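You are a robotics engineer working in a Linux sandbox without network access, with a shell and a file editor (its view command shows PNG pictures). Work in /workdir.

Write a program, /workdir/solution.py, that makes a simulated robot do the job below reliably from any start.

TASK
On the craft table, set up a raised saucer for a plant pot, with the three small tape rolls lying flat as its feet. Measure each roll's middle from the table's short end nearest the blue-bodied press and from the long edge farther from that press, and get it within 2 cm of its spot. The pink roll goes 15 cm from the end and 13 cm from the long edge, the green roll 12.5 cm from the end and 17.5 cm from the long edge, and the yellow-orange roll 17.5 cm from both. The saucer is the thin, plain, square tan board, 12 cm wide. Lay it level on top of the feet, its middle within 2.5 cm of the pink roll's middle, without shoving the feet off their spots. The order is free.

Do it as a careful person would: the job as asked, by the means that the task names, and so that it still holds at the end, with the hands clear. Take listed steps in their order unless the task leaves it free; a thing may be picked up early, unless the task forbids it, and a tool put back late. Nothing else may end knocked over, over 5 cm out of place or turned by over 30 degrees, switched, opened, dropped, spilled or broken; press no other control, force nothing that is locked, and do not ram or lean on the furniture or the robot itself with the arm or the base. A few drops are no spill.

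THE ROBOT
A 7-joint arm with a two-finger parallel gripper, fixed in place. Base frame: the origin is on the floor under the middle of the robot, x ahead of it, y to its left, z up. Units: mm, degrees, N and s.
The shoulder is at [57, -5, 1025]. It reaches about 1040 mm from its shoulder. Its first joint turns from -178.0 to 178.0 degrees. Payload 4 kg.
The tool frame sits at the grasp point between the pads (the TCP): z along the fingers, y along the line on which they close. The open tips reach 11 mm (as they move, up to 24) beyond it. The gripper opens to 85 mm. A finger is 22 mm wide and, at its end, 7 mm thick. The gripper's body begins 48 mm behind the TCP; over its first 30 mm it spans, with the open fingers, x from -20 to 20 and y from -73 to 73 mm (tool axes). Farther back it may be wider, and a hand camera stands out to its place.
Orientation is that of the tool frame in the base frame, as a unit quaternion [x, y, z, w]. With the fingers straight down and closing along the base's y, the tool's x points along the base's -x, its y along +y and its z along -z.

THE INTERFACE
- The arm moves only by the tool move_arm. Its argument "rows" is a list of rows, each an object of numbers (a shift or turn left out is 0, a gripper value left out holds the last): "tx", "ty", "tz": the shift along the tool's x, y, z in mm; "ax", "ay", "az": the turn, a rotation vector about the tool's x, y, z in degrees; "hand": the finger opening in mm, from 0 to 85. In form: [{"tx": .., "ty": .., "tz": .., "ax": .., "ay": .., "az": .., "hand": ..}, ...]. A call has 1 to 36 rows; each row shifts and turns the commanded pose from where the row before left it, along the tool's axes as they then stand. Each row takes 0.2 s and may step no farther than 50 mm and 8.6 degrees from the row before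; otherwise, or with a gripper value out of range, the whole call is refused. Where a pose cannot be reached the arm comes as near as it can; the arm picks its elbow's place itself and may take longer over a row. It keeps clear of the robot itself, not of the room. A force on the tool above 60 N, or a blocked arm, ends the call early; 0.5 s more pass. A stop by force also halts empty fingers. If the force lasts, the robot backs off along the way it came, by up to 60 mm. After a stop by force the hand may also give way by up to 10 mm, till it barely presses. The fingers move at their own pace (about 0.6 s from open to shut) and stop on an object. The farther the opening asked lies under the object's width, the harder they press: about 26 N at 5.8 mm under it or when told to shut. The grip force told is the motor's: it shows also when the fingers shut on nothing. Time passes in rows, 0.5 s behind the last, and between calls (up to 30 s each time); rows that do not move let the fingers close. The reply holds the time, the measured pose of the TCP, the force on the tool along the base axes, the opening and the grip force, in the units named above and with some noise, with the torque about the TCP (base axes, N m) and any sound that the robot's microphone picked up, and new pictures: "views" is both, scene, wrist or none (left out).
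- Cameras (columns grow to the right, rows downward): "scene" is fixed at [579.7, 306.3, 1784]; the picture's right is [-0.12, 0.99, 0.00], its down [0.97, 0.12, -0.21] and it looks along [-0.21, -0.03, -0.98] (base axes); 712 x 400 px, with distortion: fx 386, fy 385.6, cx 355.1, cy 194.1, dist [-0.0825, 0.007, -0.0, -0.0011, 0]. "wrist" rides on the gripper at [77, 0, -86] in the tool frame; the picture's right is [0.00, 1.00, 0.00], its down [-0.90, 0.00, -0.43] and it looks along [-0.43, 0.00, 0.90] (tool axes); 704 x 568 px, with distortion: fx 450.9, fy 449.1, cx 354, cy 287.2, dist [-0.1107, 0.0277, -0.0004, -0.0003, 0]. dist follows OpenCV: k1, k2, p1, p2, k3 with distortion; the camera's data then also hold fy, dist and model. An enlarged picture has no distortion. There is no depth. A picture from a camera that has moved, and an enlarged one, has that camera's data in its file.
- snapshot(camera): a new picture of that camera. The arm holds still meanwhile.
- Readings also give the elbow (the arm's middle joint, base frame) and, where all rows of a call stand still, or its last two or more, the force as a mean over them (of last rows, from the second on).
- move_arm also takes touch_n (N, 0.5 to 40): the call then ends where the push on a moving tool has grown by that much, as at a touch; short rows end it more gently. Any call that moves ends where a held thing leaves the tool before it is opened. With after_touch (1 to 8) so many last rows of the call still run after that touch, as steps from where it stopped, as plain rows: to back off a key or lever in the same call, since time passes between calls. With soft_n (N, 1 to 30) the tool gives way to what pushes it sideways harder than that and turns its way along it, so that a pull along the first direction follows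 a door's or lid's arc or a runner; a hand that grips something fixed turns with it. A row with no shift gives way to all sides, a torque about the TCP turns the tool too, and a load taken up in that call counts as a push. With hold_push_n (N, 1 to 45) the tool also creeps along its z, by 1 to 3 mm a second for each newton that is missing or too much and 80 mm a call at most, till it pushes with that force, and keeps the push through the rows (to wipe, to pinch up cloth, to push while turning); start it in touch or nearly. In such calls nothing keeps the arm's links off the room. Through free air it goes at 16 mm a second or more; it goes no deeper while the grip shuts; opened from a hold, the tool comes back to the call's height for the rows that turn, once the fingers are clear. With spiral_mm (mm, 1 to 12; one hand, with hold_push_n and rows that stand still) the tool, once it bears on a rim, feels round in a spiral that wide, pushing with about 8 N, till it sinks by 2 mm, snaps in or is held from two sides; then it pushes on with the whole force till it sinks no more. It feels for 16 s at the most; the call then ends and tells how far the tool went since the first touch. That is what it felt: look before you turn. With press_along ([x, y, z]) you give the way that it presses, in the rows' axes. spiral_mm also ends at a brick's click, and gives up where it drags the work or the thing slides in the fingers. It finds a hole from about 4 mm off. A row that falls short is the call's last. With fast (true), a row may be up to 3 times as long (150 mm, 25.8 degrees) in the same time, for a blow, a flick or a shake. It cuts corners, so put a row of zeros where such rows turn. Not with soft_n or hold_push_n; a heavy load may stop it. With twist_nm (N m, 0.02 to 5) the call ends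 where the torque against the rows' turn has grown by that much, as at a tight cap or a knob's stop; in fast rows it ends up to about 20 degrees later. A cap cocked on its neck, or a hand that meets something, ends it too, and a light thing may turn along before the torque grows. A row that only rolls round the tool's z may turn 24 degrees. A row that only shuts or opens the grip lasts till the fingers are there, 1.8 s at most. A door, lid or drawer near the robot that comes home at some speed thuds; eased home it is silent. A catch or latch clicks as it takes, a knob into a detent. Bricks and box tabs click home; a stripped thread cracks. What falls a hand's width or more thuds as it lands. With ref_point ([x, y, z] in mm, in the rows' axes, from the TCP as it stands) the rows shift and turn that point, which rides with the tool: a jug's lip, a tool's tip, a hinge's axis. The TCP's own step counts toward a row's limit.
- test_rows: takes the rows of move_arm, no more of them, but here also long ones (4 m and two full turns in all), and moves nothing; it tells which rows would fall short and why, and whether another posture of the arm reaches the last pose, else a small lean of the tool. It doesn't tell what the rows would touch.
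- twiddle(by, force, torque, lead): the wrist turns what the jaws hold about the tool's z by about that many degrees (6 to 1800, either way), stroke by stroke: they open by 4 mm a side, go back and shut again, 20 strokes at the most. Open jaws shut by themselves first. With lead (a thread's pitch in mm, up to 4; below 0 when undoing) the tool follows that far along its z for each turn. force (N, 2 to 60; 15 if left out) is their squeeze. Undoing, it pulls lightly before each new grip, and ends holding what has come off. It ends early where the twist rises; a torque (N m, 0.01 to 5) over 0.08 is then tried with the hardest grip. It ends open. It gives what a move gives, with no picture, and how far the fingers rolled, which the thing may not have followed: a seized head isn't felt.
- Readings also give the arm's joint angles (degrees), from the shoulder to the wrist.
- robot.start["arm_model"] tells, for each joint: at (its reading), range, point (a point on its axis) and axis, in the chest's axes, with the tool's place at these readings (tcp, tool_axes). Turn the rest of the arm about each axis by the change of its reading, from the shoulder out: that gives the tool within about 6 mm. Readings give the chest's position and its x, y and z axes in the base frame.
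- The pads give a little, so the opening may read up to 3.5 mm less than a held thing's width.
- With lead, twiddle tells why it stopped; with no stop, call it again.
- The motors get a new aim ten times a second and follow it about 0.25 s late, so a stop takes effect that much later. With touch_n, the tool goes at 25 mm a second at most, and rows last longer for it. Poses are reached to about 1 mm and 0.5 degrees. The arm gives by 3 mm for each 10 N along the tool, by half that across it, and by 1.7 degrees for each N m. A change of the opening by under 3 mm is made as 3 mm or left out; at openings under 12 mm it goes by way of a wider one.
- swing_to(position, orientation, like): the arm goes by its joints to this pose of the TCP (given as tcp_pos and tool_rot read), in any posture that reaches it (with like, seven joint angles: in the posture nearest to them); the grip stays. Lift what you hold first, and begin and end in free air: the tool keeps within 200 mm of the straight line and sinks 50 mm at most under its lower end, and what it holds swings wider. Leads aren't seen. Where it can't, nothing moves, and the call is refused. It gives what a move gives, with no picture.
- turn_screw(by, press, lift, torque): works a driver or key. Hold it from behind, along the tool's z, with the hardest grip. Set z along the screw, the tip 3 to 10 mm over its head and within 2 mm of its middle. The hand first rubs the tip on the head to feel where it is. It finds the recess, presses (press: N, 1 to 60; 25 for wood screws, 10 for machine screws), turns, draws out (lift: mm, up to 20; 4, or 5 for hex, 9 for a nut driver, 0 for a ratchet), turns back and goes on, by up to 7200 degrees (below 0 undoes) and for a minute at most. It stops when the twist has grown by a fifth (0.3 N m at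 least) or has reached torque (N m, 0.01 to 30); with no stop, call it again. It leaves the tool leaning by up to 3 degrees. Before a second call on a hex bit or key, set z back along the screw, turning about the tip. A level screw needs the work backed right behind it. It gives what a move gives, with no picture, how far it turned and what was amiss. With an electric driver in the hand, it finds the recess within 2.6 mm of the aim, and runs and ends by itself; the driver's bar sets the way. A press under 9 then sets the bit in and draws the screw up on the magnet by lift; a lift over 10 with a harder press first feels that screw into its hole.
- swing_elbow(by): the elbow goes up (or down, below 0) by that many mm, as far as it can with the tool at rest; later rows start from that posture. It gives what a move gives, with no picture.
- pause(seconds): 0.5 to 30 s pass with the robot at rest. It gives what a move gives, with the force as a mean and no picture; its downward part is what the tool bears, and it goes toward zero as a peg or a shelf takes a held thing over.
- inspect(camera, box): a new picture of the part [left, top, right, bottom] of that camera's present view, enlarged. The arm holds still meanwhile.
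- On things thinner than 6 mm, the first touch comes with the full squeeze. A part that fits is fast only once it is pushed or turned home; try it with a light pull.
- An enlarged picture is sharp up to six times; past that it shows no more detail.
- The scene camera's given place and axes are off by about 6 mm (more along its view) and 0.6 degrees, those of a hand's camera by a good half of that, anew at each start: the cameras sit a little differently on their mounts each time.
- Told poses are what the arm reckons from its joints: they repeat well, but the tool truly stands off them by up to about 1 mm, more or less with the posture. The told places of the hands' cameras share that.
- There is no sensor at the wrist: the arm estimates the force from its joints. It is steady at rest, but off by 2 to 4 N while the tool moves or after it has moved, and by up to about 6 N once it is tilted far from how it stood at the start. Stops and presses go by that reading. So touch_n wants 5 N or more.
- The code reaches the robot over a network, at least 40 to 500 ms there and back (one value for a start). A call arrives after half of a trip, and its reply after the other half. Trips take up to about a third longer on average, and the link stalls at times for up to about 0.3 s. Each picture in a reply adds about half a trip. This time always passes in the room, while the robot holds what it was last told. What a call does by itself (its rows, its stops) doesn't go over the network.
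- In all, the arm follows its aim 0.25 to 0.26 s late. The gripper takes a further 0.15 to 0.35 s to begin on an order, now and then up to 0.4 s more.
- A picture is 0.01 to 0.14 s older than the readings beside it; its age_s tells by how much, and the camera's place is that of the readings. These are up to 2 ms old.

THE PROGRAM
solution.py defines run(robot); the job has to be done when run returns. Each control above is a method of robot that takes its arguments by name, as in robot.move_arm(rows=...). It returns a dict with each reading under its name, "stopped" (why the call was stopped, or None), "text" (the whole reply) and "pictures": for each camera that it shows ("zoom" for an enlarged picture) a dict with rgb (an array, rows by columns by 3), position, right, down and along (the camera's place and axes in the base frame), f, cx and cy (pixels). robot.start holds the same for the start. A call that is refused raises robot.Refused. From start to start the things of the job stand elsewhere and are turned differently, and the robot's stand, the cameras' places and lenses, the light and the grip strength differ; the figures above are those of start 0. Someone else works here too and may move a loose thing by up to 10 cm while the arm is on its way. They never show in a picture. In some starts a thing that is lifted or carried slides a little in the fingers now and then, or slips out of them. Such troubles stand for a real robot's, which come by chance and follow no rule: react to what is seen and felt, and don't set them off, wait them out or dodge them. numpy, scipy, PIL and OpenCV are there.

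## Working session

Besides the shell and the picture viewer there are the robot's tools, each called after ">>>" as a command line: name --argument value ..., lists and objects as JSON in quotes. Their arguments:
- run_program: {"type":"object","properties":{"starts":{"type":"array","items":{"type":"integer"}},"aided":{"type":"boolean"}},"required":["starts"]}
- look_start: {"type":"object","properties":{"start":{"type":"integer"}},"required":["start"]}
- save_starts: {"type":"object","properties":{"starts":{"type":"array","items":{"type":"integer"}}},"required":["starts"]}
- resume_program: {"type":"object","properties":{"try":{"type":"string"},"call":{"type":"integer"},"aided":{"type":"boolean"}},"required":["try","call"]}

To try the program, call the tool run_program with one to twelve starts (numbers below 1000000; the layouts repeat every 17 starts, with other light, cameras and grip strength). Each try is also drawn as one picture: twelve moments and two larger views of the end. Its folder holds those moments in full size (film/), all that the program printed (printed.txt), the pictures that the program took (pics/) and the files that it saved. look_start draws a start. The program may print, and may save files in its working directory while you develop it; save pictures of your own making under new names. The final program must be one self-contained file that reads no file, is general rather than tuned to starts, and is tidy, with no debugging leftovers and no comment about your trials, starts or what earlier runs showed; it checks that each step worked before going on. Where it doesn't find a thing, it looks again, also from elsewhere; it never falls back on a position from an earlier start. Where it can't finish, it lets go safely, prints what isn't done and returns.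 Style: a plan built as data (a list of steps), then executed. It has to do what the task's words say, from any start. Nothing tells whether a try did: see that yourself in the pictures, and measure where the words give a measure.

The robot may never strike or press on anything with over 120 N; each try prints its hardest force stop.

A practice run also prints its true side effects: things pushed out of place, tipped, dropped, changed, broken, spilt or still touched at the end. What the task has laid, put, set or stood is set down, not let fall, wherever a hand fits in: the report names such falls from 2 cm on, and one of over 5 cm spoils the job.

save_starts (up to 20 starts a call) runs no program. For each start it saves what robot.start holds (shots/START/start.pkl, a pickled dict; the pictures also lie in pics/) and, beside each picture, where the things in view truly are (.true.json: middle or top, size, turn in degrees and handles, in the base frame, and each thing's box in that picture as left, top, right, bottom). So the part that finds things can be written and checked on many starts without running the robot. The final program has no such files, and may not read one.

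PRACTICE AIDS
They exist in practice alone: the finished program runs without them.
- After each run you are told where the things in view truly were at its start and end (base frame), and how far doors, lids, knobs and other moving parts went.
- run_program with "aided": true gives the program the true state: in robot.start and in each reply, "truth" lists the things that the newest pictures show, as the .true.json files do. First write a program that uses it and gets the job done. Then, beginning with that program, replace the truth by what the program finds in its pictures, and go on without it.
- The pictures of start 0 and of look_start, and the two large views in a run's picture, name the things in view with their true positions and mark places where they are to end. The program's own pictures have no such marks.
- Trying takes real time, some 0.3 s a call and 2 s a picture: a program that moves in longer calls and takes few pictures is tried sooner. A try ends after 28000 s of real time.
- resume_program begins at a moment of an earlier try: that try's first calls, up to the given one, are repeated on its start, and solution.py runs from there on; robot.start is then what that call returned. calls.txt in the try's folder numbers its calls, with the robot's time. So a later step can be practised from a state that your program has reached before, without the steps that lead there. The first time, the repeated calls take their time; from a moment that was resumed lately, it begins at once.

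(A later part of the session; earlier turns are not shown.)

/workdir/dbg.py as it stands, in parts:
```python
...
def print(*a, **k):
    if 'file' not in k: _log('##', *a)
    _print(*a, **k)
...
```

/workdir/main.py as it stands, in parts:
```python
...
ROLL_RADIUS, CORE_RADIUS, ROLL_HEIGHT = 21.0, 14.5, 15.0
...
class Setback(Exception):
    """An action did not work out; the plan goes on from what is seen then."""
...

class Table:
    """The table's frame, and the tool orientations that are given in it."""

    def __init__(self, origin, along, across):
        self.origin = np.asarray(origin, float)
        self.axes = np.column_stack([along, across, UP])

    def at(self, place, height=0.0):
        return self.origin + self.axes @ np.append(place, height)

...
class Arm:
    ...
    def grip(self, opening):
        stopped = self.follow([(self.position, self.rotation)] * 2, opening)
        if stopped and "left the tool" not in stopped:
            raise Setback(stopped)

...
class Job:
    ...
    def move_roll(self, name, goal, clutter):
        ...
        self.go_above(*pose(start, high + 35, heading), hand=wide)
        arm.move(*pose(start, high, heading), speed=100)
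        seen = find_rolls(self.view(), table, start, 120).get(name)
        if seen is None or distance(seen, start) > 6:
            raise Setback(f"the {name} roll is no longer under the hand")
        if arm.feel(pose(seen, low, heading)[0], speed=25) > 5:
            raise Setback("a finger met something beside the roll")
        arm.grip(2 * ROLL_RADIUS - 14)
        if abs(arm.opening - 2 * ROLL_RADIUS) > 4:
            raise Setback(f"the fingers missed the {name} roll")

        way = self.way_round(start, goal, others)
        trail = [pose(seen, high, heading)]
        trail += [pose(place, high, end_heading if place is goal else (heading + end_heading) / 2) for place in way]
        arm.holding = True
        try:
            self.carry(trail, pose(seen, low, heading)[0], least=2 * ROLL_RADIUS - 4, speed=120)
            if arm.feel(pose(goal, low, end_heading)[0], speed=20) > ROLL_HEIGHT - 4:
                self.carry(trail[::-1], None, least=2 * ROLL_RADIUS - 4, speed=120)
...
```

```bash
cd /workdir && cat inj2.py; for s in 213 226 205; do echo == $s; grep -n -A40 'lay the board' runs/020_start$s/log.txt | cut -c1-200 | head -60; done
```

```text
# ---- development fault injection: a shallow grip that is noticed only late
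_carry = Job.carry
_done = []
def _inj(self, trail, taken_at, least, speed, check=None):
    if least < 5 and not _done:
        _done.append(1)
        arm, level = self.arm, trail[0][1]
        arm.holding = False; arm.grip(14); arm.move(taken_at - 16 * level[:, 2], level, speed=30); arm.grip(0); arm.holding = True
        n = [0]; late = 4 + int(abs(self.mount[0]) * 1000) % 3
        def late_check():
            n[0] += 1
            if n[0] >= late: check()
        print('INJECTED shallow grip, checked from waypoint', late)
        return _carry(self, trail, taken_at - 16 * level[:, 2], least, speed, late_check)
    _carry(self, trail, taken_at, least, speed, check)
Job.carry = _inj
== 213
106:## lay the board on the feet
107-  mv t 197.2 [170.7  90.3 190.4] w 85.2 F [ 0.4 -0.2  0.3] [57, 28, -9, 91, 7, 45, -6] n=13 err=3.2  
108-  look [150. 160.] 300.0 {'green': [125.0, 177.0], 'yellow': [175.0, 177.0], 'pink': [150.0, 131.0]} 
109-  mv t 201.5 [672.7 -14.6 198.1] w 85.2 F [ 0.9 -0.1  0.5] [12, 27, 7, 90, -5, 51, 5] n=13 err=0.5  
110-  look [707.7  29.4] 300.0 {'board': [707.8, 29.4]} (np.float64(1.3), np.float64(0.1), array([ 0.1, -0.1]))
111-  swing t 208.4 [707.9 -78.2 122.3] w 85.2 F [1.9 1.4 3.8] [-35, 54, 1, 121, -98, 75, -96]  
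112-  mv t 210.2 [708.2 -78.3 122.5] w 30.7 F [1.8 1.5 3.7] [-35, 54, 1, 121, -98, 75, -96] n=2 err=0.3  
113-  mv t 213.1 [708.2 -77.2   1.3] w 30.7 F [ 1.8 -0.6  4.2] [-40, 84, -4, 105, -96, 87, -81] n=6 err=1.0  
114-  mv t 214.9 [707.3 -33.    1.8] w 30.7 F [1.7 1.  5.9] [-36, 84, -7, 104, -100, 84, -81] n=5 err=0.7  
115-  mv t 216.9 [707.8 -33.    1.9] w 2.8 F [0.9 1.6 5.8] [-36, 84, -7, 104, -100, 84, -81] n=2 err=0.5  
116-  mv t 218.4 [707.8 -33.    1.9] w 13.9 F [1.  1.4 5.8] [-36, 84, -7, 104, -100, 84, -81] n=2 err=0.0  
117-  mv t 219.9 [708.5 -49.4   2.1] w 13.9 F [2.7 1.7 4.6] [-38, 84, -6, 104, -99, 85, -81] n=3 err=0.7  
118-  mv t 221.6 [708.6 -49.2   2.2] w 2.8 F [2.7 1.9 4.6] [-38, 84, -6, 104, -99, 85, -81] n=2 err=0.2  
119-## INJECTED shallow grip, checked from waypoint 6
120-  mv t 222.6 [707.3 -32.1   9.6] w 2.8 F [2.6 2.  4. ] [-36, 83, -7, 105, -101, 85, -82] n=1 err=1.0  
121-  mv t 224.2 [707.6  -9.4  58.2] w 2.8 F [1.5 2.1 3.7] [-29, 64, -5, 114, -108, 70, -90] n=3 err=1.1  
122-  mv t 226.7 [651.4  86.7  57.1] w 2.8 F [1.5 0.1 3.5] [-17, 70, -4, 79, -75, 77, -122] n=8 err=1.1  
123-  mv t 231.0 [327.5  99.8  66.2] w 2.8 F [-0.9  1.2  3.3] [2, 65, -16, 109, -89, 61, -97] n=17 err=2.0  
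124-  mv t 232.7 [262.8  97.7  65.8] w 2.8 F [0.7 0.  2.2] [7, 65, -19, 115, -98, 58, -89] n=4 err=1.2  
125-  mv t 234.4 [200.1  98.3  64.4] w 2.8 F [-0.2  0.2  3.8] [14, 66, -22, 119, -111, 57, -79] n=4 err=1.7  
126-  depth 10.0
127-  mv t 236.8 [198.4  99.   49.4] w 2.8 F [1.7 1.4 3.8] [14, 69, -22, 118, -111, 57, -78] n=4 err=1.0  
128-  mv t 238.4 [197.   99.3  56.2] w 20.1 F [0.4 1.8 4.1] [14, 68, -22, 118, -110, 57, -79] n=1 err=0.8  
129-  mv t 241.7 [204.6  93.8  31.7] w 20.1 F [0.8 0.4 3.5] [22, 55, -20, 118, -115, 35, -91] n=12 err=0.4  
130-  mv t 243.0 [204.6  93.9  31.9] w 20.1 F [0.7 0.4 3.4] [22, 55, -20, 118, -115, 35, -91] n=2 err=0.2  
131-  mv t 245.1 [232.3  72.1  32.5] w 20.1 F [1.2 1.3 1.5] [18, 54, -19, 121, -112, 37, -90] n=6 err=0.7  
132-  mv t 247.1 [232.1  72.5 160.1] w 20.1 F [ 0.1 -0.3  2.6] [13, 35, -26, 120, -88, 33, -124] n=6 err=0.5  
133-  swing t 254.5 [176.5  72.5 197.9] w 20.1 F [ 0.2 -1.1  0.6] [61, 26, -3, 91, 2, 50, -1]  
134-  mv t 256.4 [178.4  71.5 197.5] w 85.2 F [ 1.2 -1.1  0.1] [61, 26, -2, 91, 2, 50, -1] n=1 err=1.3  
135-  look [160.3 128.8] 300.0 {'board': [139.0, 146.3]} (np.float64(17.7), np.float64(-37.3), array([ 0.4, -0. ]))
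136-## The saucer lies level on its three feet.
== 226
87:## lay the board on the feet
88-  mv t 139.6 [182.9 100.7 194.8] w 85.2 F [-0.4  0.5 -0.4] [66, 28, -10, 90, 7, 47, -5] n=16 err=1.2  
89-  look [150. 160.] 300.0 {'green': [125.0, 176.0], 'yellow': [176.0, 176.0], 'pink': [151.0, 131.0]} 
90-  mv t 144.6 [779.4   0.4 202.9] w 85.2 F [-0.5 -0.6  0.4] [14, 26, 15, 89, -8, 57, 7] n=16 err=1.4  
91-  look [806.4  30.2] 300.0 {'board': [806.6, 30.4]} (np.float64(1.2), np.float64(-0.3), array([ 0.8, -0.8]))
92-  swing t 150.7 [805.5 -76.8 121.8] w 85.2 F [ 1.3  0.9 -0.2] [-47, 54, -5, 122, -90, 70, -95]  
93-  mv t 152.2 [805.8 -76.9 121.6] w 30.0 F [ 1.5  0.7 -1.1] [-47, 54, -5, 122, -90, 71, -95] n=2 err=0.4  
94-  mv t 154.0 [806.  -77.    1.6] w 30.0 F [ 0.8 -0.5 -1.1] [-51, 85, -8, 106, -86, 82, -80] n=5 err=0.4  
95-  mv t 155.6 [806.2 -31.9   1.8] w 30.0 F [1.3 0.3 0.3] [-47, 85, -11, 106, -92, 79, -79] n=5 err=0.2  
96-  mv t 156.9 [806.1 -32.    1.7] w 2.8 F [1.4 0.4 0.2] [-47, 85, -11, 106, -92, 79, -79] n=2 err=0.1  
97-  mv t 158.3 [806.1 -32.    1.7] w 14.0 F [1.5 0.3 0.3] [-47, 85, -11, 106, -92, 79, -79] n=2 err=0.0  
98-  mv t 159.4 [807.1 -47.7   3. ] w 14.0 F [ 1.5  0.5 -0.4] [-48, 84, -10, 106, -89, 80, -80] n=3 err=1.4  
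99-  mv t 160.8 [807.1 -47.5   3. ] w 2.8 F [ 1.4  0.5 -0.6] [-48, 84, -10, 106, -89, 80, -80] n=2 err=0.1  
100-## INJECTED shallow grip, checked from waypoint 6
101-  mv t 161.5 [805.9 -32.1   9.5] w 2.8 F [ 0.7  1.1 -0.9] [-47, 84, -11, 107, -92, 79, -79] n=1 err=0.4  
102-  mv t 162.8 [807.   -7.6  58.3] w 2.8 F [ 1.3  0.4 -2.5] [-40, 65, -11, 117, -100, 66, -88] n=3 err=0.7  
103-  mv t 165.0 [748.9  85.9  57.6] w 2.8 F [ 0.9  0.3 -0.8] [-25, 69, -9, 84, -68, 74, -119] n=8 err=1.2  
104-  mv t 169.9 [328.3  99.9  64.4] w 2.8 F [ 1.7  0.  -1.3] [2, 69, -27, 125, -107, 52, -72] n=22 err=1.6  
105-  mv t 172.0 [264.5  99.3  66.1] w 2.8 F [-0.4 -0.5 -1.1] [11, 70, -30, 128, -121, 56, -63] n=4 err=1.7  
106-  mv t 173.4 [198.5  97.5  64.8] w 2.8 F [ 0.9 -0.2 -0.6] [22, 72, -32, 129, -134, 60, -56] n=4 err=1.0  
107-  depth 12.0
108-  mv t 175.0 [198.9  98.3  48.6] w 2.8 F [0.7 0.5 0.9] [22, 74, -31, 128, -132, 60, -56] n=5 err=0.4  
109-  mv t 176.3 [197.2  99.7  56.8] w 20.0 F [ 0.6 -0.1 -1.9] [22, 73, -32, 128, -133, 60, -56] n=1 err=0.4  
110-  mv t 179.2 [204.4  93.7  32. ] w 20.0 F [0.9 0.  0.3] [30, 57, -30, 128, -150, 39, -63] n=12 err=0.5  
111-  mv t 180.2 [204.2  93.9  32.3] w 20.0 F [1.  0.  0.1] [30, 57, -30, 128, -150, 39, -63] n=2 err=0.4  
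112-  mv t 181.9 [232.   72.4  32.6] w 20.0 F [ 0.2 -0.4 -0.4] [25, 57, -30, 132, -147, 41, -61] n=6 err=0.5  
113-  mv t 184.4 [230.4  72.4 159. ] w 20.0 F [ 0.2 -0.3 -1. ] [13, 38, -47, 131, -141, 21, -79] n=6 err=1.8  
114-  swing t 192.4 [185.5  80.6 198.3] w 20.0 F [ 0.2 -0.5  0. ] [72, 27, -3, 90, 2, 51, -1]  
115-  mv t 193.8 [186.4  80.7 198.9] w 85.2 F [ 0.8 -0.6 -0.4] [71, 26, -3, 91, 2, 50, 0] n=1 err=0.4  
116-  look [159.7 128.8] 300.0 {'board': [139.7, 145.2]} (np.float64(17.0), np.float64(-37.9), array([ 0.2, -0.1]))
117-## The saucer lies level on its three feet.
== 205
100:## lay the board on the feet
101-  mv t 157.3 [173.6 105.  198.6] w 84.7 F [ 0.4 -0.3  0. ] [77, 27, 12, 91, -8, 50, 8] n=15 err=1.3  
102-  look [150. 160.] 300.0 {'green': [123.0, 175.0], 'yellow': [175.0, 175.0], 'pink': [149.0, 132.0]} 
103-  mv t 161.3 [731.1  -1.3 201.7] w 84.7 F [ 2.5 -1.1  1.4] [26, 29, 35, 89, -20, 60, 18] n=15 err=1.1  
104-  look [757.3  29.5] 300.0 {'board': [757.5, 29.4]} (np.float64(0.9), np.float64(0.2), array([-0. ,  0.2]))
105-  swing t 168.1 [758.4 -77.3 121.6] w 84.7 F [1.5 0.8 2.1] [-46, 54, -4, 121, -89, 72, -95]  
106-  mv t 169.7 [758.4 -77.3 121.5] w 29.9 F [1.5 0.8 2.1] [-46, 54, -4, 121, -89, 72, -95] n=2 err=0.1  
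107-  mv t 171.6 [756.6 -79.    2.8] w 29.9 F [0.9 0.7 2.6] [-51, 84, -7, 106, -86, 82, -81] n=5 err=1.9  
108-  mv t 173.2 [758.6 -32.4   1.3] w 29.9 F [ 0.6 -1.   2.3] [-46, 85, -10, 105, -92, 80, -81] n=5 err=1.3  
109-  mv t 175.0 [758.3 -32.2   1.8] w 3.2 F [ 1.4 -0.8  4. ] [-46, 85, -10, 105, -91, 80, -80] n=2 err=0.6  
110-  mv t 176.4 [758.3 -32.3   1.4] w 13.9 F [ 0.9 -0.6  1.8] [-46, 84, -10, 106, -92, 79, -80] n=2 err=0.4  
111-  mv t 177.6 [758.  -49.8   2.2] w 13.9 F [ 0.8 -0.2  2.3] [-48, 84, -9, 105, -89, 81, -80] n=3 err=0.9  
112-  mv t 179.2 [758.  -49.7   2.2] w 2.9 F [ 0.7 -0.2  2.2] [-48, 84, -9, 105, -89, 81, -80] n=2 err=0.1  
113-## INJECTED shallow grip, checked from waypoint 6
114-  mv t 180.0 [757.8 -32.4   9.7] w 2.9 F [1.6 1.1 2.6] [-46, 84, -10, 106, -91, 80, -81] n=1 err=0.6  
115-  mv t 181.4 [757.7  -9.4  57.9] w 2.9 F [1.7 1.5 2.1] [-40, 65, -10, 117, -100, 66, -87] n=3 err=1.0  
116-  mv t 183.6 [700.2  87.2  57.9] w 2.9 F [1.1 0.1 2. ] [-24, 69, -9, 84, -69, 75, -119] n=8 err=0.7  
117-  mv t 188.0 [328.6  99.   65.6] w 2.9 F [0.2 0.7 2.7] [-3, 67, -25, 122, -96, 52, -81] n=19 err=0.8  
118-  mv t 189.4 [263.7  98.1  64.7] w 2.9 F [2.8 2.2 1.7] [4, 69, -28, 126, -109, 53, -70] n=4 err=0.5  
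119-  mv t 190.8 [198.6  98.5  65.3] w 2.9 F [2.3 1.5 2.1] [14, 71, -30, 128, -124, 56, -61] n=4 err=0.2  
120-  depth 7.5
121-  mv t 192.7 [263.9  97.5  65.2] w 2.9 F [-0.3  1.9  0.8] [4, 69, -28, 126, -110, 53, -69] n=4 err=1.0  
122-  mv t 194.1 [328.7  98.9  65.3] w 2.9 F [2.9 0.8 0.7] [-4, 67, -25, 121, -94, 52, -82] n=4 err=0.5  
123-  mv t 198.5 [698.8  86.2  58.3] w 0.0 F [ 1.9  1.8 -0.1] [-25, 69, -10, 85, -68, 74, -119] n=19 err=1.9  stopped in row 19: the held thing left the tool; the commanded pose is
124-  mv t 199.9 [698.8  86.1  58.2] w 20.0 F [2.  1.8 0.2] [-25, 69, -10, 85, -68, 74, -118] n=2 err=0.2  
125-##   setback: stopped in row 19: the held thing left the tool; the commanded pose is now the measured one
126-  mv t 201.7 [718.5  57.6  58.6] w 20.0 F [2.2 3.3 0.4] [-28, 69, -8, 84, -66, 77, -119] n=6 err=0.6  
127-  mv t 203.3 [718.4  57.3 160.5] w 20.0 F [1.9 2.7 0. ] [-28, 57, -9, 87, -66, 80, -127] n=5 err=0.6  
128-## find the board
129-  swing t 210.4 [634.1  91.6 198. ] w 20.0 F [ 1.5 -0.7  0. ] [13, 27, -8, 89, 5, 51, -4]  
130-  mv t 211.8 [635.   92.  198.9] w 85.3 F [2.6 0.1 0. ] [12, 28, -8, 89, 5, 52, -3] n=1 err=0.7  
131-  look [659.9 141.5] 300.0 {'board': [603.0, 151.2]} (np.float64(1.6), np.float64(37.8), array([-0. ,  0.2]))
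132-  mv t 213.1 [584.6 104.6 200.3] w 85.3 F [-0.1  0.8  0.5] [17, 27, -10, 89, 6, 53, -4] n=2 err=0.5  
133-  look [603.  151.2] 300.0 {'board': [602.8, 151.2]} (np.float64(1.4), np.float64(37.8), array([0.1, 0.1]))
134-## slide the board near the edge
135-  mv t 214.3 [583.8 104.8 199.6] w 85.3 F [0.  1.3 0. ] [17, 27, -10, 89, 6, 54, -4] n=1 err=0.8  
136-  look [602.8 151.2] 300.0 {'board': [603.2, 151.1]} (np.float64(1.5), np.float64(37.8), array([0.1, 0. ]))
137-  mv t 216.8 [589.7 168.6  92.1] w 60.0 F [0.4 0.9 0.1] [14, 50, -23, 69, 19, 64, 47] n=8 err=0.2  
138-  mv t 218.1 [590.  168.1  41.8] w 60.0 F [1.7 0.8 1.5] [15, 54, -21, 72, 20, 58, 46] n=3 err=0.6  
139-  mv t 221.1 [590.9 168.   22.2] w 60.3 F [1.9 0.4 2. ] [15, 55, -21, 72, 21, 56, 46] n=13 err=10.2 ['touch_n'] stopped in row 12: the force on the tool changed by as much as was ask
140-  mv t 226.6 [757.8 106.4  23.1] w 54.5 F [1.1 2.  8.9] [3, 57, -13, 66, 12, 58, 31] n=20 err=2.6 ['hold_push_n'] 
--
156:## lay the board on the feet
157-  mv t 250.8 [173.7 105.1 196.5] w 85.3 F [ 1.6 -0.2 -0.8] [52, 29, -26, 90, 17, 51, -14] n=15 err=0.9  
158-  look [150. 160.] 300.0 {'green': [123.0, 175.0], 'yellow': [175.0, 176.0], 'pink': [149.0, 132.0]} 
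159-  mv t 255.5 [729.9  -0.2 198.9] w 85.3 F [1.8 0.  1.3] [1, 27, -4, 89, 2, 56, -1] n=15 err=3.5  
160-  look [756.3  28.4] 300.0 {'board': [756.0, 28.9]} (np.float64(1.2), np.float64(-0.7), array([0.2, 0.4]))
161-  swing t 262.0 [754.9 -78.9 122.1] w 85.3 F [1.8 2.3 3.2] [-47, 54, -5, 122, -90, 71, -94]  
162-  mv t 263.6 [754.2 -78.7 122.1] w 29.6 F [1.7 1.8 2.4] [-47, 54, -5, 122, -90, 71, -94] n=2 err=0.8  
163-  mv t 265.7 [754.6 -78.9   1.6] w 29.9 F [0.3 2.2 4.8] [-51, 84, -7, 107, -87, 82, -80] n=6 err=0.6  
164-  mv t 267.3 [755.8 -32.2   2.1] w 29.6 F [1.8 0.3 2.8] [-47, 85, -11, 106, -92, 79, -78] n=5 err=1.4  
165-  mv t 268.7 [755.8 -32.4   2. ] w 2.9 F [1.9 0.3 2.7] [-47, 85, -11, 106, -92, 79, -78] n=2 err=0.2  
166-  mv t 269.5 [755.8 -33.6   9.9] w 2.9 F [0.5 1.4 1.9] [-47, 84, -11, 107, -92, 79, -78] n=1 err=0.7  
167-  depth 24.5
168-  mv t 270.9 [754.2  -9.4  58. ] w 2.9 F [1.6 1.4 0.4] [-40, 64, -11, 118, -101, 66, -87] n=3 err=1.2  
169-  depth 25.0
170-  mv t 273.3 [699.8  86.8  58.6] w 2.9 F [0.5 1.9 1.7] [-25, 69, -10, 85, -69, 74, -118] n=8 err=0.8  
171-  depth 26.0
172-  mv t 278.6 [329.9  99.5  66.6] w 2.9 F [ 1.8  2.  -0.2] [-3, 67, -25, 121, -95, 53, -82] n=19 err=2.2  
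173-  depth 27.5
```

```bash
cd /workdir && cp main.py main_v3.py && python3 - <<'E'
import re
s=open('main.py').read()
s=s.replace('''class Table:
    """The table's frame, and the tool orientations that are given in it."""''','''class Frame:
    """A plane's frame, such as the table's, and the tool orientations given in it."""''')
s=re.sub(r'\bTable\(', 'Frame(', s)
old='''        if abs(arm.opening - 2 * ROLL_RADIUS) > 4:
            raise Setback(f"the fingers missed the {name} roll")'''
new='''        if abs(arm.opening - 2 * ROLL_RADIUS) > 4:
            arm.grip(wide)
            raise Setback(f"the fingers missed the {name} roll")'''
assert old in s
s=s.replace(old,new)
open('main.py','w').write(s)
E
grep -n 'Table\b' main.py; awk 'length>105{print FILENAME": "FNR": "length}' main.py; python3 -m pyflakes main.py 2>&1 | head; cat main.py dbg.py > solution.py; cat res.py
```

```text
main.py: 209: 106
main.py: 210: 106
main.py: 704: 111
main.py: 728: 112
main.py: 751: 108
main.py: 787: 116
main.py: 950: 113
python3.13: No module named pyflakes
import sys,re,glob,numpy as np
for run in sorted(glob.glob('runs/%s_start*'%sys.argv[1])):
    t=open(run+'/printed.txt').read().splitlines()
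    print(run,[l.strip()[:70] for l in t if 'setback' in l or 'Not done' in l or 'no view' in l or 'cannot' in l], t[-1][t[-1].find('feet'):][:170])
```

>>> run_program --starts '[230,231,232,233,234,235,236,237,238,239,240,241]'

```text
start 230: the program ran to its end; ended at 279 s after 154 calls; force stops 0; side effects: none; picture: runs/021_start230/film.png
truly, at the start (base frame, mm): roll of washi tape middle [786.0, 205.0, 767.0], turned 46.0 degrees; roll of washi tape middle [531.0, 299.0, 767.0], turned 135.0 degrees; roll of washi tape middle [643.0, 408.0, 767.0], turned -134.0 degrees; spine board middle [635.0, 143.0, 761.0], turned -111.0 degrees
truly, at the end (base frame, mm): roll of washi tape middle [342.0, 589.0, 767.0], turned 135.0 degrees; roll of washi tape middle [375.0, 550.0, 767.0], turned -79.0 degrees; spine board middle [330.0, 541.0, 776.0], turned -83.0 degrees; pocket journal middle [580.0, 637.0, 767.0], turned -48.0 degrees; pocket journal middle [495.0, 736.0, 767.0], turned -41.0 degrees; pocket journal middle [679.0, 552.0, 767.0], turned -43.0 degrees
truly, parts that move: foil press die slides from 0 (shut) to 34 (open) mm: -0 at the start, -0 to -0 on the way, -0 at the end
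measure the table
find the board
set the green foot
  setback: the green roll is no longer under the hand
set the green foot
set the yellow foot
set the pink foot
  setback: stopped in row 14: the held thing left the tool; the commanded pose is now the measured one
set the pink foot
  setback: stopped in row 7: the held thing left the tool; the commanded pose is now the measured one
set the pink foot
slide the board near the edge
slide the board over the edge
lay the board on the feet
The saucer lies level on its three feet.
corner [128.  550.2 759.4] feet {'green': [126.0, 179.0], 'yellow': [176.0, 175.0], 'pink': [152.0, 132.0]} board (array([150.4, 135.6]), np.float64(17.5), array([-0.1,  0. ]))

start 231: the program ran to its end; ended at 199 s after 130 calls; force stops 0; side effects: none; picture: runs/021_start231/film.png
truly, at the start (base frame, mm): roll of washi tape middle [617.0, 201.0, 767.0], turned 41.0 degrees; craft table top [976.0, 163.0, 760.0], turned -45.0 degrees; roll of washi tape middle [463.0, 308.0, 767.0], turned -43.0 degrees; roll of washi tape middle [302.0, 377.0, 767.0], turned -135.0 degrees; spine board middle [600.0, 15.0, 761.0], turned 25.0 degrees; pulp coaster middle [686.0, 333.0, 761.0], turned -45.0 degrees
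truly, at the end (base frame, mm): craft table top [976.0, 163.0, 760.0], turned -45.0 degrees; roll of washi tape middle [270.0, 517.0, 767.0], turned -40.0 degrees; roll of washi tape middle [303.0, 482.0, 767.0], turned -72.0 degrees; spine board middle [259.0, 466.0, 776.0], turned 97.0 degrees; pocket journal middle [424.0, 665.0, 767.0], turned -41.0 degrees; pocket journal middle [509.0, 566.0, 767.0], turned -48.0 degrees; pocket journal middle [608.0, 481.0, 767.0], turned -43.0 degrees
measure the table
find the board
set the green foot
  setback: the green roll is no longer under the hand
set the green foot
set the yellow foot
set the pink foot
slide the board near the edge
slide the board over the edge
lay the board on the feet
The saucer lies level on its three feet.
corner [ 57.3 479.6 759.5] feet {'green': [125.0, 176.0], 'yellow': [173.0, 176.0], 'pink': [151.0, 133.0]} board (array([153.6, 132.9]), np.float64(17.6), array([-0.5,  0.1]))

start 232: the program ran to its end; ended at 228 s after 145 calls; force stops 0; side effects: none; picture: runs/021_start232/film.png
truly, at the start (base frame, mm): roll of washi tape middle [609.0, 301.0, 767.0], turned 49.0 degrees; craft table top [940.0, 269.0, 760.0], turned -45.0 degrees; roll of washi tape middle [436.0, 465.0, 767.0], turned -43.0 degrees; roll of washi tape middle [389.0, 552.0, 767.0], turned 131.0 degrees; spine board middle [516.0, 197.0, 761.0], turned 159.0 degrees; invitation box middle [799.0, 333.0, 766.0], turned -46.0 degrees; invitation box middle [909.0, 202.0, 766.0], turned -48.0 degrees; pulp coaster middle [650.0, 439.0, 761.0], turned -45.0 degrees
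truly, at the end (base frame, mm): craft table top [940.0, 269.0, 760.0], turned -45.0 degrees; roll of washi tape middle [235.0, 624.0, 767.0], turned -27.0 degrees; roll of washi tape middle [270.0, 588.0, 767.0], turned -174.0 degrees; spine board middle [224.0, 576.0, 776.0], turned -173.0 degrees; pocket journal middle [473.0, 672.0, 767.0], turned -48.0 degrees; pocket journal middle [389.0, 771.0, 767.0], turned -41.0 degrees; pocket journal middle [573.0, 587.0, 767.0], turned -43.0 degrees
measure the table
find the board
set the green foot
  setback: stopped in row 8: the held thing left the tool; the commanded pose is now the measured one
set the green foot
set the yellow foot
set the pink foot
  setback: stopped in row 12: the held thing left the tool; the commanded pose is now the measured one
set the pink foot
slide the board near the edge
slide the board over the edge
lay the board on the feet
The saucer lies level on its three feet.
corner [ 22.2 587.9 759.6] feet {'green': [125.0, 178.0], 'yellow': [175.0, 177.0], 'pink': [150.0, 131.0]} board (array([151.3, 135.6]), np.float64(18.2), array([0.1, 0.1]))

start 233: the program ran to its end; ended at 200 s after 122 calls; force stops 0; side effects: none; picture: runs/021_start233/film.png
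truly, at the start (base frame, mm): roll of washi tape middle [530.0, 248.0, 767.0], turned -45.0 degrees; craft table top [976.0, 234.0, 760.0], turned -45.0 degrees; roll of washi tape middle [431.0, 429.0, 767.0], turned 38.0 degrees; roll of washi tape middle [244.0, 391.0, 767.0], turned 50.0 degrees; spine board middle [727.0, 37.0, 761.0], turned 42.0 degrees; pulp coaster middle [686.0, 403.0, 761.0], turned -45.0 degrees; invitation box middle [834.0, 297.0, 766.0], turned -46.0 degrees
truly, at the end (base frame, mm): craft table top [976.0, 234.0, 760.0], turned -45.0 degrees; roll of washi tape middle [269.0, 588.0, 767.0], turned 37.0 degrees; roll of washi tape middle [304.0, 553.0, 767.0], turned 106.0 degrees; spine board middle [261.0, 538.0, 776.0], turned 97.0 degrees; pocket journal middle [509.0, 637.0, 767.0], turned -48.0 degrees; pocket journal middle [424.0, 736.0, 767.0], turned -41.0 degrees; pocket journal middle [608.0, 552.0, 767.0], turned -43.0 degrees
measure the table
find the board
set the green foot
set the yellow foot
set the pink foot
slide the board near the edge
slide the board over the edge
lay the board on the feet
The saucer lies level on its three feet.
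corner [ 56.3 552.4 759.7] feet {'green': [124.0, 176.0], 'yellow': [174.0, 177.0], 'pink': [149.0, 132.0]} board (array([153.7, 134.7]), np.float64(18.2), array([-0.2,  0.4]))

start 234: the program ran to its end; ended at 212 s after 122 calls; force stops 0; side effects: none; picture: runs/021_start234/film.png
truly, at the start (base frame, mm): roll of washi tape middle [658.0, 205.0, 767.0], turned -43.0 degrees; craft table top [940.0, 269.0, 760.0], turned -45.0 degrees; roll of washi tape middle [459.0, 389.0, 767.0], turned -45.0 degrees; roll of washi tape middle [408.0, 463.0, 767.0], turned 50.0 degrees; spine board middle [749.0, 112.0, 761.0], turned 36.0 degrees
truly, at the end (base frame, mm): craft table top [940.0, 269.0, 760.0], turned -45.0 degrees; roll of washi tape middle [233.0, 622.0, 767.0], turned -46.0 degrees; roll of washi tape middle [270.0, 588.0, 767.0], turned 115.0 degrees; spine board middle [225.0, 574.0, 776.0], turned 97.0 degrees; pocket journal middle [473.0, 672.0, 767.0], turned -48.0 degrees; pocket journal middle [389.0, 771.0, 767.0], turned -41.0 degrees; pocket journal middle [573.0, 587.0, 767.0], turned -43.0 degrees
truly, parts that move: wax melter tap lever turns from 0 (shut) to 22 (open) degrees: -0 at the start, -0 to -0 on the way, -0 at the end
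measure the table
find the board
set the green foot
set the yellow foot
set the pink foot
slide the board near the edge
slide the board over the edge
lay the board on the feet
The saucer lies level on its three feet.
corner [ 22.  587.5 759.6] feet {'green': [125.0, 175.0], 'yellow': [175.0, 177.0], 'pink': [150.0, 131.0]} board (array([152.3, 134.8]), np.float64(17.7), array([0.1, 0.1]))

start 235: the program ran to its end; ended at 258 s after 165 calls; force stops 0; side effects: none; picture: runs/021_start235/film.png
truly, at the start (base frame, mm): roll of washi tape middle [416.0, 340.0, 767.0], turned 44.0 degrees; craft table top [976.0, 304.0, 760.0], turned -45.0 degrees; roll of washi tape middle [561.0, 281.0, 767.0], turned -44.0 degrees; roll of washi tape middle [514.0, 562.0, 767.0], turned -45.0 degrees; spine board middle [807.0, 121.0, 761.0], turned -127.0 degrees
truly, at the end (base frame, mm): craft table top [976.0, 304.0, 760.0], turned -45.0 degrees; roll of washi tape middle [271.0, 659.0, 767.0], turned -60.0 degrees; roll of washi tape middle [304.0, 623.0, 767.0], turned 13.0 degrees; spine board middle [258.0, 609.0, 776.0], turned -82.0 degrees; pocket journal middle [509.0, 707.0, 767.0], turned -48.0 degrees; pocket journal middle [424.0, 806.0, 767.0], turned -41.0 degrees; pocket journal middle [608.0, 622.0, 767.0], turned -43.0 degrees
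truly, parts that move: foil press die slides from 0 (shut) to 34 (open) mm: -0 at the start, -0 to -0 on the way, -0 at the end
measure the table
find the board
set the green foot
  setback: the green roll is no longer under the hand
set the green foot
  setback: the held thing is gone
set the green foot
  setback: stopped in row 6: the held thing left the tool; the commanded pose is now the measured one
set the green foot
set the yellow foot
  setback: stopped in row 5: the held thing left the tool; the commanded pose is now the measured one
set the yellow foot
set the pink foot
slide the board near the edge
slide the board over the edge
lay the board on the feet
The saucer lies level on its three feet.
corner [ 57.  621.6 759.8] feet {'green': [126.0, 178.0], 'yellow': [175.0, 176.0], 'pink': [151.0, 132.0]} board (array([152.3, 133.1]), np.float64(18.2), array([0.3, 0.1]))

start 236: the program ran to its end; ended at 186 s after 120 calls; force stops 0; side effects: none; picture: runs/021_start236/film.png
truly, at the start (base frame, mm): roll of washi tape middle [429.0, 274.0, 767.0], turned -134.0 degrees; roll of washi tape middle [537.0, 414.0, 767.0], turned 137.0 degrees; roll of washi tape middle [491.0, 199.0, 767.0], turned 38.0 degrees; spine board middle [674.0, 21.0, 761.0], turned 13.0 degrees; pocket journal middle [544.0, 601.0, 767.0], turned -48.0 degrees; pocket journal middle [643.0, 516.0, 767.0], turned -43.0 degrees; pulp coaster middle [721.0, 368.0, 761.0], turned -45.0 degrees; pocket journal middle [460.0, 700.0, 767.0], turned -41.0 degrees
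truly, at the end (base frame, mm): roll of washi tape middle [306.0, 552.0, 767.0], turned 136.0 degrees; roll of washi tape middle [341.0, 516.0, 767.0], turned 91.0 degrees; spine board middle [295.0, 509.0, 776.0], turned 97.0 degrees; pocket journal middle [544.0, 601.0, 767.0], turned -48.0 degrees; pocket journal middle [460.0, 700.0, 767.0], turned -41.0 degrees; pocket journal middle [643.0, 516.0, 767.0], turned -43.0 degrees
measure the table
find the board
set the green foot
set the yellow foot
set the pink foot
slide the board near the edge
slide the board over the edge
lay the board on the feet
The saucer lies level on its three feet.
corner [ 94.  516.5 760.3] feet {'green': [126.0, 177.0], 'yellow': [177.0, 176.0], 'pink': [150.0, 131.0]} board (array([148. , 138.7]), np.float64(17.7), array([0. , 0.3]))

start 237: the program ran to its end; ended at 190 s after 127 calls; force stops 0; side effects: none; picture: runs/021_start237/film.png
truly, at the start (base frame, mm): roll of washi tape middle [586.0, 221.0, 767.0], turned 43.0 degrees; craft table top [1011.0, 198.0, 760.0], turned -45.0 degrees; roll of washi tape middle [451.0, 386.0, 767.0], turned -128.0 degrees; roll of washi tape middle [305.0, 422.0, 767.0], turned -140.0 degrees; spine board middle [725.0, 31.0, 761.0], turned 50.0 degrees
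truly, at the end (base frame, mm): craft table top [1011.0, 198.0, 760.0], turned -45.0 degrees; roll of washi tape middle [304.0, 553.0, 767.0], turned -129.0 degrees; roll of washi tape middle [339.0, 519.0, 767.0], turned -86.0 degrees; spine board middle [296.0, 504.0, 776.0], turned 97.0 degrees; pocket journal middle [460.0, 700.0, 767.0], turned -41.0 degrees; pocket journal middle [544.0, 601.0, 767.0], turned -48.0 degrees; pocket journal middle [643.0, 516.0, 767.0], turned -43.0 degrees
measure the table
find the board
set the green foot
set the yellow foot
  setback: the yellow roll is no longer under the hand
set the yellow foot
set the pink foot
slide the board near the edge
slide the board over the edge
lay the board on the feet
The saucer lies level on its three feet.
corner [ 91.9 517.  759.4] feet {'green': [124.0, 175.0], 'yellow': [173.0, 176.0], 'pink': [148.0, 131.0]} board (array([152.5, 135. ]), np.float64(17.2), array([-0.1,  0.1]))

start 238: the program ran to its end; ended at 223 s after 123 calls; force stops 0; side effects: none; picture: runs/021_start238/film.png
truly, at the start (base frame, mm): roll of washi tape middle [407.0, 361.0, 767.0], turned 45.0 degrees; craft table top [940.0, 269.0, 760.0], turned -45.0 degrees; roll of washi tape middle [236.0, 450.0, 767.0], turned 40.0 degrees; roll of washi tape middle [564.0, 374.0, 767.0], turned -139.0 degrees; spine board middle [675.0, 95.0, 761.0], turned 174.0 degrees; pulp coaster middle [650.0, 439.0, 761.0], turned -45.0 degrees; pocket journal middle [573.0, 587.0, 767.0], turned -43.0 degrees; pocket journal middle [473.0, 672.0, 767.0], turned -48.0 degrees; pulp coaster middle [742.0, 516.0, 761.0], turned -49.0 degrees; invitation box middle [799.0, 333.0, 766.0], turned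 -46.0 degrees; pocket journal middle [389.0, 771.0, 767.0], turned -41.0 degrees
truly, at the end (base frame, mm): craft table top [940.0, 269.0, 760.0], turned -45.0 degrees; roll of washi tape middle [234.0, 625.0, 767.0], turned 39.0 degrees; roll of washi tape middle [267.0, 588.0, 767.0], turned -76.0 degrees; spine board middle [224.0, 577.0, 776.0], turned -172.0 degrees; pocket journal middle [473.0, 672.0, 767.0], turned -48.0 degrees; pocket journal middle [389.0, 771.0, 767.0], turned -41.0 degrees; pocket journal middle [573.0, 587.0, 767.0], turned -43.0 degrees
measure the table
find the board
set the green foot
set the yellow foot
set the pink foot
slide the board near the edge
slide the board over the edge
lay the board on the feet
The saucer lies level on its three feet.
corner [ 19.5 586.4 758.7] feet {'green': [125.0, 175.0], 'yellow': [173.0, 174.0], 'pink': [149.0, 131.0]} board (array([150.3, 136.4]), np.float64(17.3), array([ 0.4, -0.2]))

start 239: the program ran to its end; ended at 196 s after 120 calls; force stops 0; side effects: none; picture: runs/021_start239/film.png
truly, at the start (base frame, mm): roll of washi tape middle [636.0, 328.0, 767.0], turned 41.0 degrees; craft table top [976.0, 233.0, 760.0], turned -45.0 degrees; roll of washi tape middle [389.0, 280.0, 767.0], turned 42.0 degrees; roll of washi tape middle [491.0, 476.0, 767.0], turned 135.0 degrees; spine board middle [672.0, 182.0, 761.0], turned -104.0 degrees
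truly, at the end (base frame, mm): craft table top [976.0, 233.0, 760.0], turned -45.0 degrees; roll of washi tape middle [270.0, 587.0, 767.0], turned 41.0 degrees; roll of washi tape middle [305.0, 552.0, 767.0], turned -162.0 degrees; spine board middle [260.0, 540.0, 776.0], turned -83.0 degrees; pocket journal middle [509.0, 636.0, 767.0], turned -48.0 degrees; pocket journal middle [424.0, 735.0, 767.0], turned -41.0 degrees; pocket journal middle [608.0, 552.0, 767.0], turned -43.0 degrees
truly, parts that move: foil press die slides from 0 (shut) to 34 (open) mm: -0 at the start, -0 to -0 on the way, -0 at the end; craft spray bottle trigger turns from 0 (shut) to 20 (open) degrees: -0 at the start, -0 to -0 on the way, -0 at the end
measure the table
find the board
set the green foot
set the yellow foot
set the pink foot
slide the board near the edge
slide the board over the edge
lay the board on the feet
The saucer lies level on its three feet.
corner [ 58.3 549.9 759.7] feet {'green': [125.0, 176.0], 'yellow': [175.0, 176.0], 'pink': [152.0, 131.0]} board (array([151.3, 135.4]), np.float64(17.0), array([-0.2,  0.1]))

start 240: the program ran to its end; ended at 187 s after 122 calls; force stops 0; side effects: none; picture: runs/021_start240/film.png
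truly, at the start (base frame, mm): roll of washi tape middle [413.0, 504.0, 767.0], turned 128.0 degrees; craft table top [976.0, 304.0, 760.0], turned -45.0 degrees; roll of washi tape middle [537.0, 482.0, 767.0], turned -44.0 degrees; roll of washi tape middle [469.0, 289.0, 767.0], turned -45.0 degrees; spine board middle [748.0, 173.0, 761.0], turned 33.0 degrees
truly, at the end (base frame, mm): craft table top [976.0, 304.0, 760.0], turned -45.0 degrees; roll of washi tape middle [271.0, 659.0, 767.0], turned -45.0 degrees; roll of washi tape middle [305.0, 623.0, 767.0], turned 11.0 degrees; spine board middle [261.0, 610.0, 776.0], turned 97.0 degrees; pocket journal middle [509.0, 707.0, 767.0], turned -48.0 degrees; pocket journal middle [424.0, 806.0, 767.0], turned -41.0 degrees; pocket journal middle [608.0, 622.0, 767.0], turned -43.0 degrees
truly, parts that move: wax melter tap lever turns from 0 (shut) to 22 (open) degrees: -0 at the start, -0 to -0 on the way, -0 at the end
measure the table
find the board
set the green foot
set the yellow foot
set the pink foot
slide the board near the edge
slide the board over the edge
lay the board on the feet
The saucer lies level on its three feet.
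corner [ 57.8 623.3 758.8] feet {'green': [125.0, 177.0], 'yellow': [175.0, 176.0], 'pink': [149.0, 132.0]} board (array([152.9, 136.4]), np.float64(18.2), array([ 0.3, -0.2]))

start 241: the program ran to its end; ended at 199 s after 123 calls; force stops 0; side effects: none; picture: runs/021_start241/film.png
truly, at the start (base frame, mm): roll of washi tape middle [530.0, 247.0, 767.0], turned -45.0 degrees; roll of washi tape middle [645.0, 226.0, 767.0], turned 36.0 degrees; roll of washi tape middle [444.0, 406.0, 767.0], turned 49.0 degrees; spine board middle [689.0, 33.0, 761.0], turned 167.0 degrees
truly, at the end (base frame, mm): roll of washi tape middle [271.0, 588.0, 767.0], turned 37.0 degrees; roll of washi tape middle [306.0, 553.0, 767.0], turned 89.0 degrees; spine board middle [261.0, 539.0, 776.0], turned -174.0 degrees; pocket journal middle [509.0, 636.0, 767.0], turned -48.0 degrees; pocket journal middle [424.0, 735.0, 767.0], turned -41.0 degrees; pocket journal middle [608.0, 552.0, 767.0], turned -43.0 degrees
measure the table
find the board
set the green foot
set the yellow foot
set the pink foot
slide the board near the edge
slide the board over the edge
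lay the board on the feet
The saucer lies level on its three feet.
corner [ 58.  551.7 759.8] feet {'green': [125.0, 177.0], 'yellow': [175.0, 177.0], 'pink': [150.0, 130.0]} board (array([153.2, 134.5]), np.float64(17.2), array([-0.2,  0. ]))
```

```bash
cd /workdir && ls runs/021_start230 runs/021_start230/film | head -40; tail -3 runs/021_start230/calls.txt | cut -c1-300; grep -h depth runs/021_start*/log.txt | sort -k2 -n | awk '{print $2}' | tr '\n' ' '
```

```text
runs/021_start230:
calls.txt
film
film.png
log.txt
pics
printed.txt
solution.py

runs/021_start230/film:
00_0s.png
01_22s.png
02_42s.png
03_57s.png
04_74s.png
05_91s.png
06_117s.png
07_139s.png
08_167s.png
09_198s.png
10_236s.png
11_279s.png
152 276.1 s swing_to
153 277.9 s move_arm
154 278.3 s snapshot
21.0 21.5 21.5 21.5 22.0 22.0 22.0 22.0 22.0 22.5 22.5 22.5 22.5 23.0 23.0 23.5 23.5 23.5 23.5 23.5 23.5 24.0 24.0 24.0 24.5 24.5 24.5 24.5 25.0 25.0 25.0 25.0 25.0 25.0 25.0 25.5 25.5 25.5 25.5 25.5 25.5 25.5 25.5 25.5 26.0 26.0 26.0 26.0 26.0 26.0 26.0 26.0 26.0 26.0 26.5 26.5 26.5 26.5 26.5 26.5 26.5 27.0 27.0 27.0 27.0 27.0 27.0 27.5 27.5 27.5 28.0 28.0 
```

View /workdir/runs/021_start235/film.png

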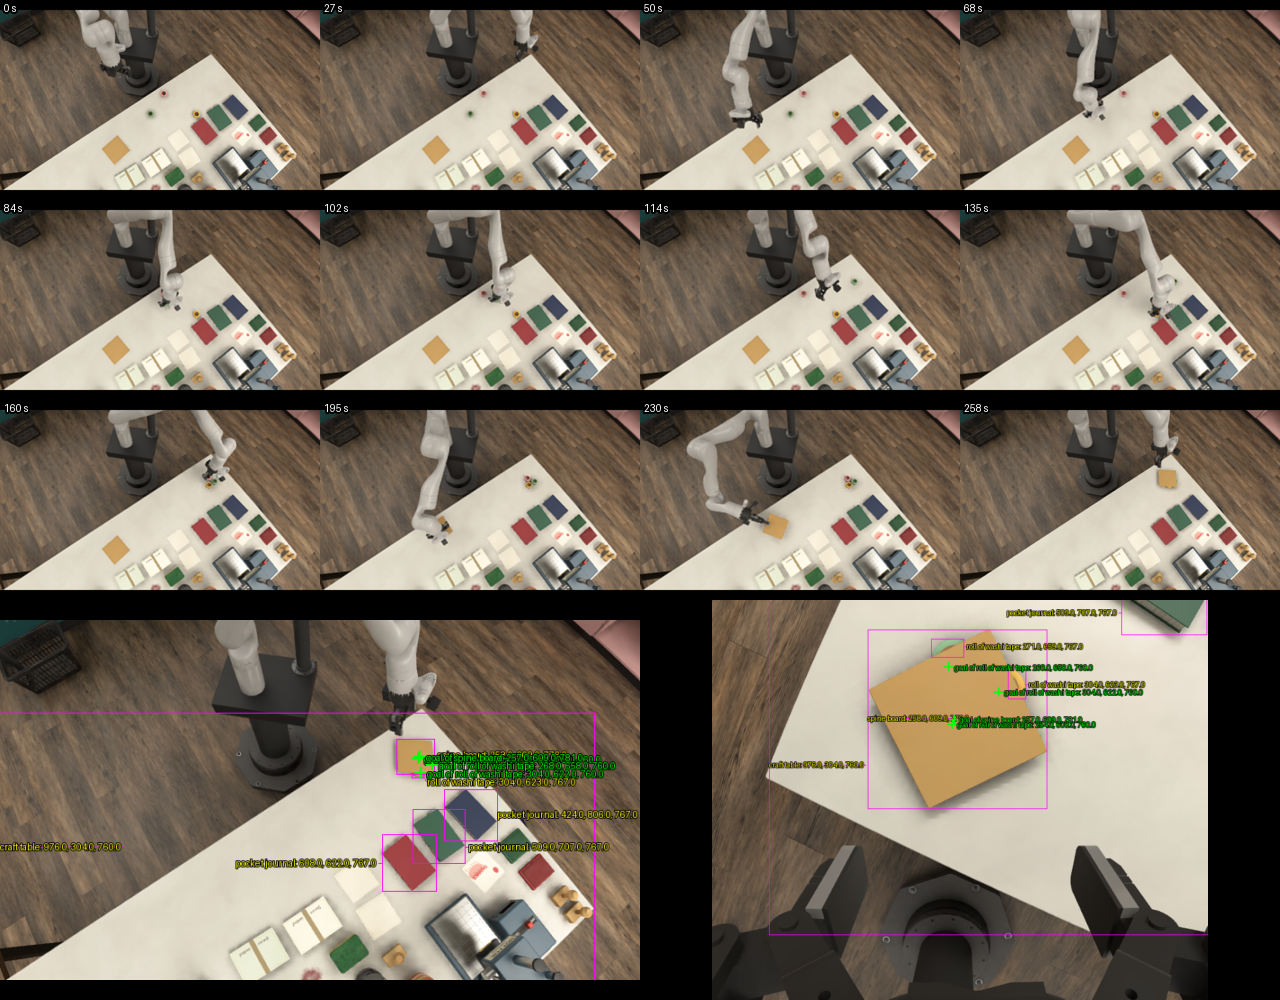

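```bash
cd /workdir && awk 'length>100{print FNR": "$0}' main.py
```

```text
51: CORNER_VIEWS = ((80, 15, (30, 30)), (20, 15, (90, 60)), (-40, -15, (150, 30)), (-80, -15, (30, 110)))
194:         flat = cv2.undistortPoints(np.array(pixels, float).reshape(-1, 1, 2), self.matrix, self.dist)
209:         cols = self.matrix[0, 2] + self.matrix[0, 0] * (x * bend + 2 * p1 * x * y + p2 * (r2 + 2 * x * x))
210:         rows = self.matrix[1, 2] + self.matrix[1, 1] * (y * bend + 2 * p2 * x * y + p1 * (r2 + 2 * y * y))
211:         image = cv2.remap(self.rgb, cols.astype(np.float32), rows.astype(np.float32), cv2.INTER_LINEAR)
214:         horizon = np.where(beside < 0, GRIPPER_HORIZON, FINGER_HORIZON + np.clip(beside - 0.22, 0, 0.22))
260:     dark = ((image[..., 2] < 0.62) & (image[..., 0] < 0.75) & clear).sum(1) / np.maximum(clear.sum(1), 1)
342:         axes = (Rotation.from_rotvec([x[5], -x[4], 0.0]) * Rotation.from_rotvec(x[3] * UP)).as_matrix()
445:             rows.append(dict(zip(("tx", "ty", "tz", "ax", "ay", "az"), map(float, [*shift, *turn]))))
459:         seconds = max(distance(position, start) / speed, np.degrees(np.linalg.norm(turn)) / turn_speed)
684:             self.note(find_rolls(view, self.table, near, 400), find_board(view, self.table, near, 400))
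704:         places = [np.array([u, v]) for u in np.arange(90.0, 520.0, 20.0) for v in np.arange(70.0, 200.0, 20.0)]
715:             points.append(self.board.middle + square * BOARD_HALF / np.abs(circle).max(1, keepdims=True))
728:                     room = 2 * gaps(obstacles).min(initial=10.0) - np.maximum(10 - gaps(clutter), 0).sum() / 150
729:                     options.append((room - lean / 6 - abs(heading - near_heading) / 60, heading, lean))
751:             if other != name and distance(middle, goal) < 2 * ROLL_RADIUS + 12 and not self.foot_set(other):
771:             return table.at(place - behind * compass(heading), height), table.from_above(heading, lean)
787:         trail += [pose(place, high, end_heading if place is goal else (heading + end_heading) / 2) for place in way]
802:         """Take what is held along the poses; if the way is barred or the check fails, put it back."""
842:             return table.at(place - behind * compass(heading), height), table.from_above(heading, lean)
882:         self.go_above(table.at(start, SAFE_HEIGHT), table.from_above(hand_heading(downhill)), hand=85)
902:             self.drag_board(self.board.middle + to_grip, hand_heading(side), [PARKING + to_grip], 0.0)
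950:                  *(held(SAUCER_SPOT + [short, 0], LAY_HEADING, lift + 7, CARRY_PITCH) for short in (130, 65, 0))]
```

```bash
cd /workdir && python3 - <<'E'
import ast,collections
src=open('main.py').read(); t=ast.parse(src)
loads=collections.Counter()
for n in ast.walk(t):
    if isinstance(n,ast.Name) and isinstance(n.ctx,ast.Load): loads[n.id]+=1
    if isinstance(n,ast.Attribute) and isinstance(n.ctx,ast.Load): loads[n.attr]+=1
for n in ast.walk(t):
    if isinstance(n,ast.Name) and isinstance(n.ctx,ast.Store) and not loads[n.id]: print('unused name',n.id,n.lineno)
    if isinstance(n,ast.Attribute) and isinstance(n.ctx,ast.Store) and not loads[n.attr]: print('unused attr',n.attr,n.lineno)
    if isinstance(n,(ast.FunctionDef,ast.ClassDef)) and not loads[n.name] and not n.name.startswith('__'): print('unused def',n.name,n.lineno)
    if isinstance(n,ast.FunctionDef):
        l={m.id for m in ast.walk(n) if isinstance(m,ast.Name) and isinstance(m.ctx,ast.Load)}
        for m in ast.walk(n):
            if isinstance(m,ast.Name) and isinstance(m.ctx,ast.Store) and m.id not in l and m.id!='_': print('unused local',n.name,m.id)
        for a in n.args.args:
            if a.arg not in l and a.arg!='self': print('unused arg',n.name,a.arg)
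E
```

```text
unused def run 997
unused name _ 392
unused name _ 467
unused name _ 765
unused name _ 667
unused name _ 290
```

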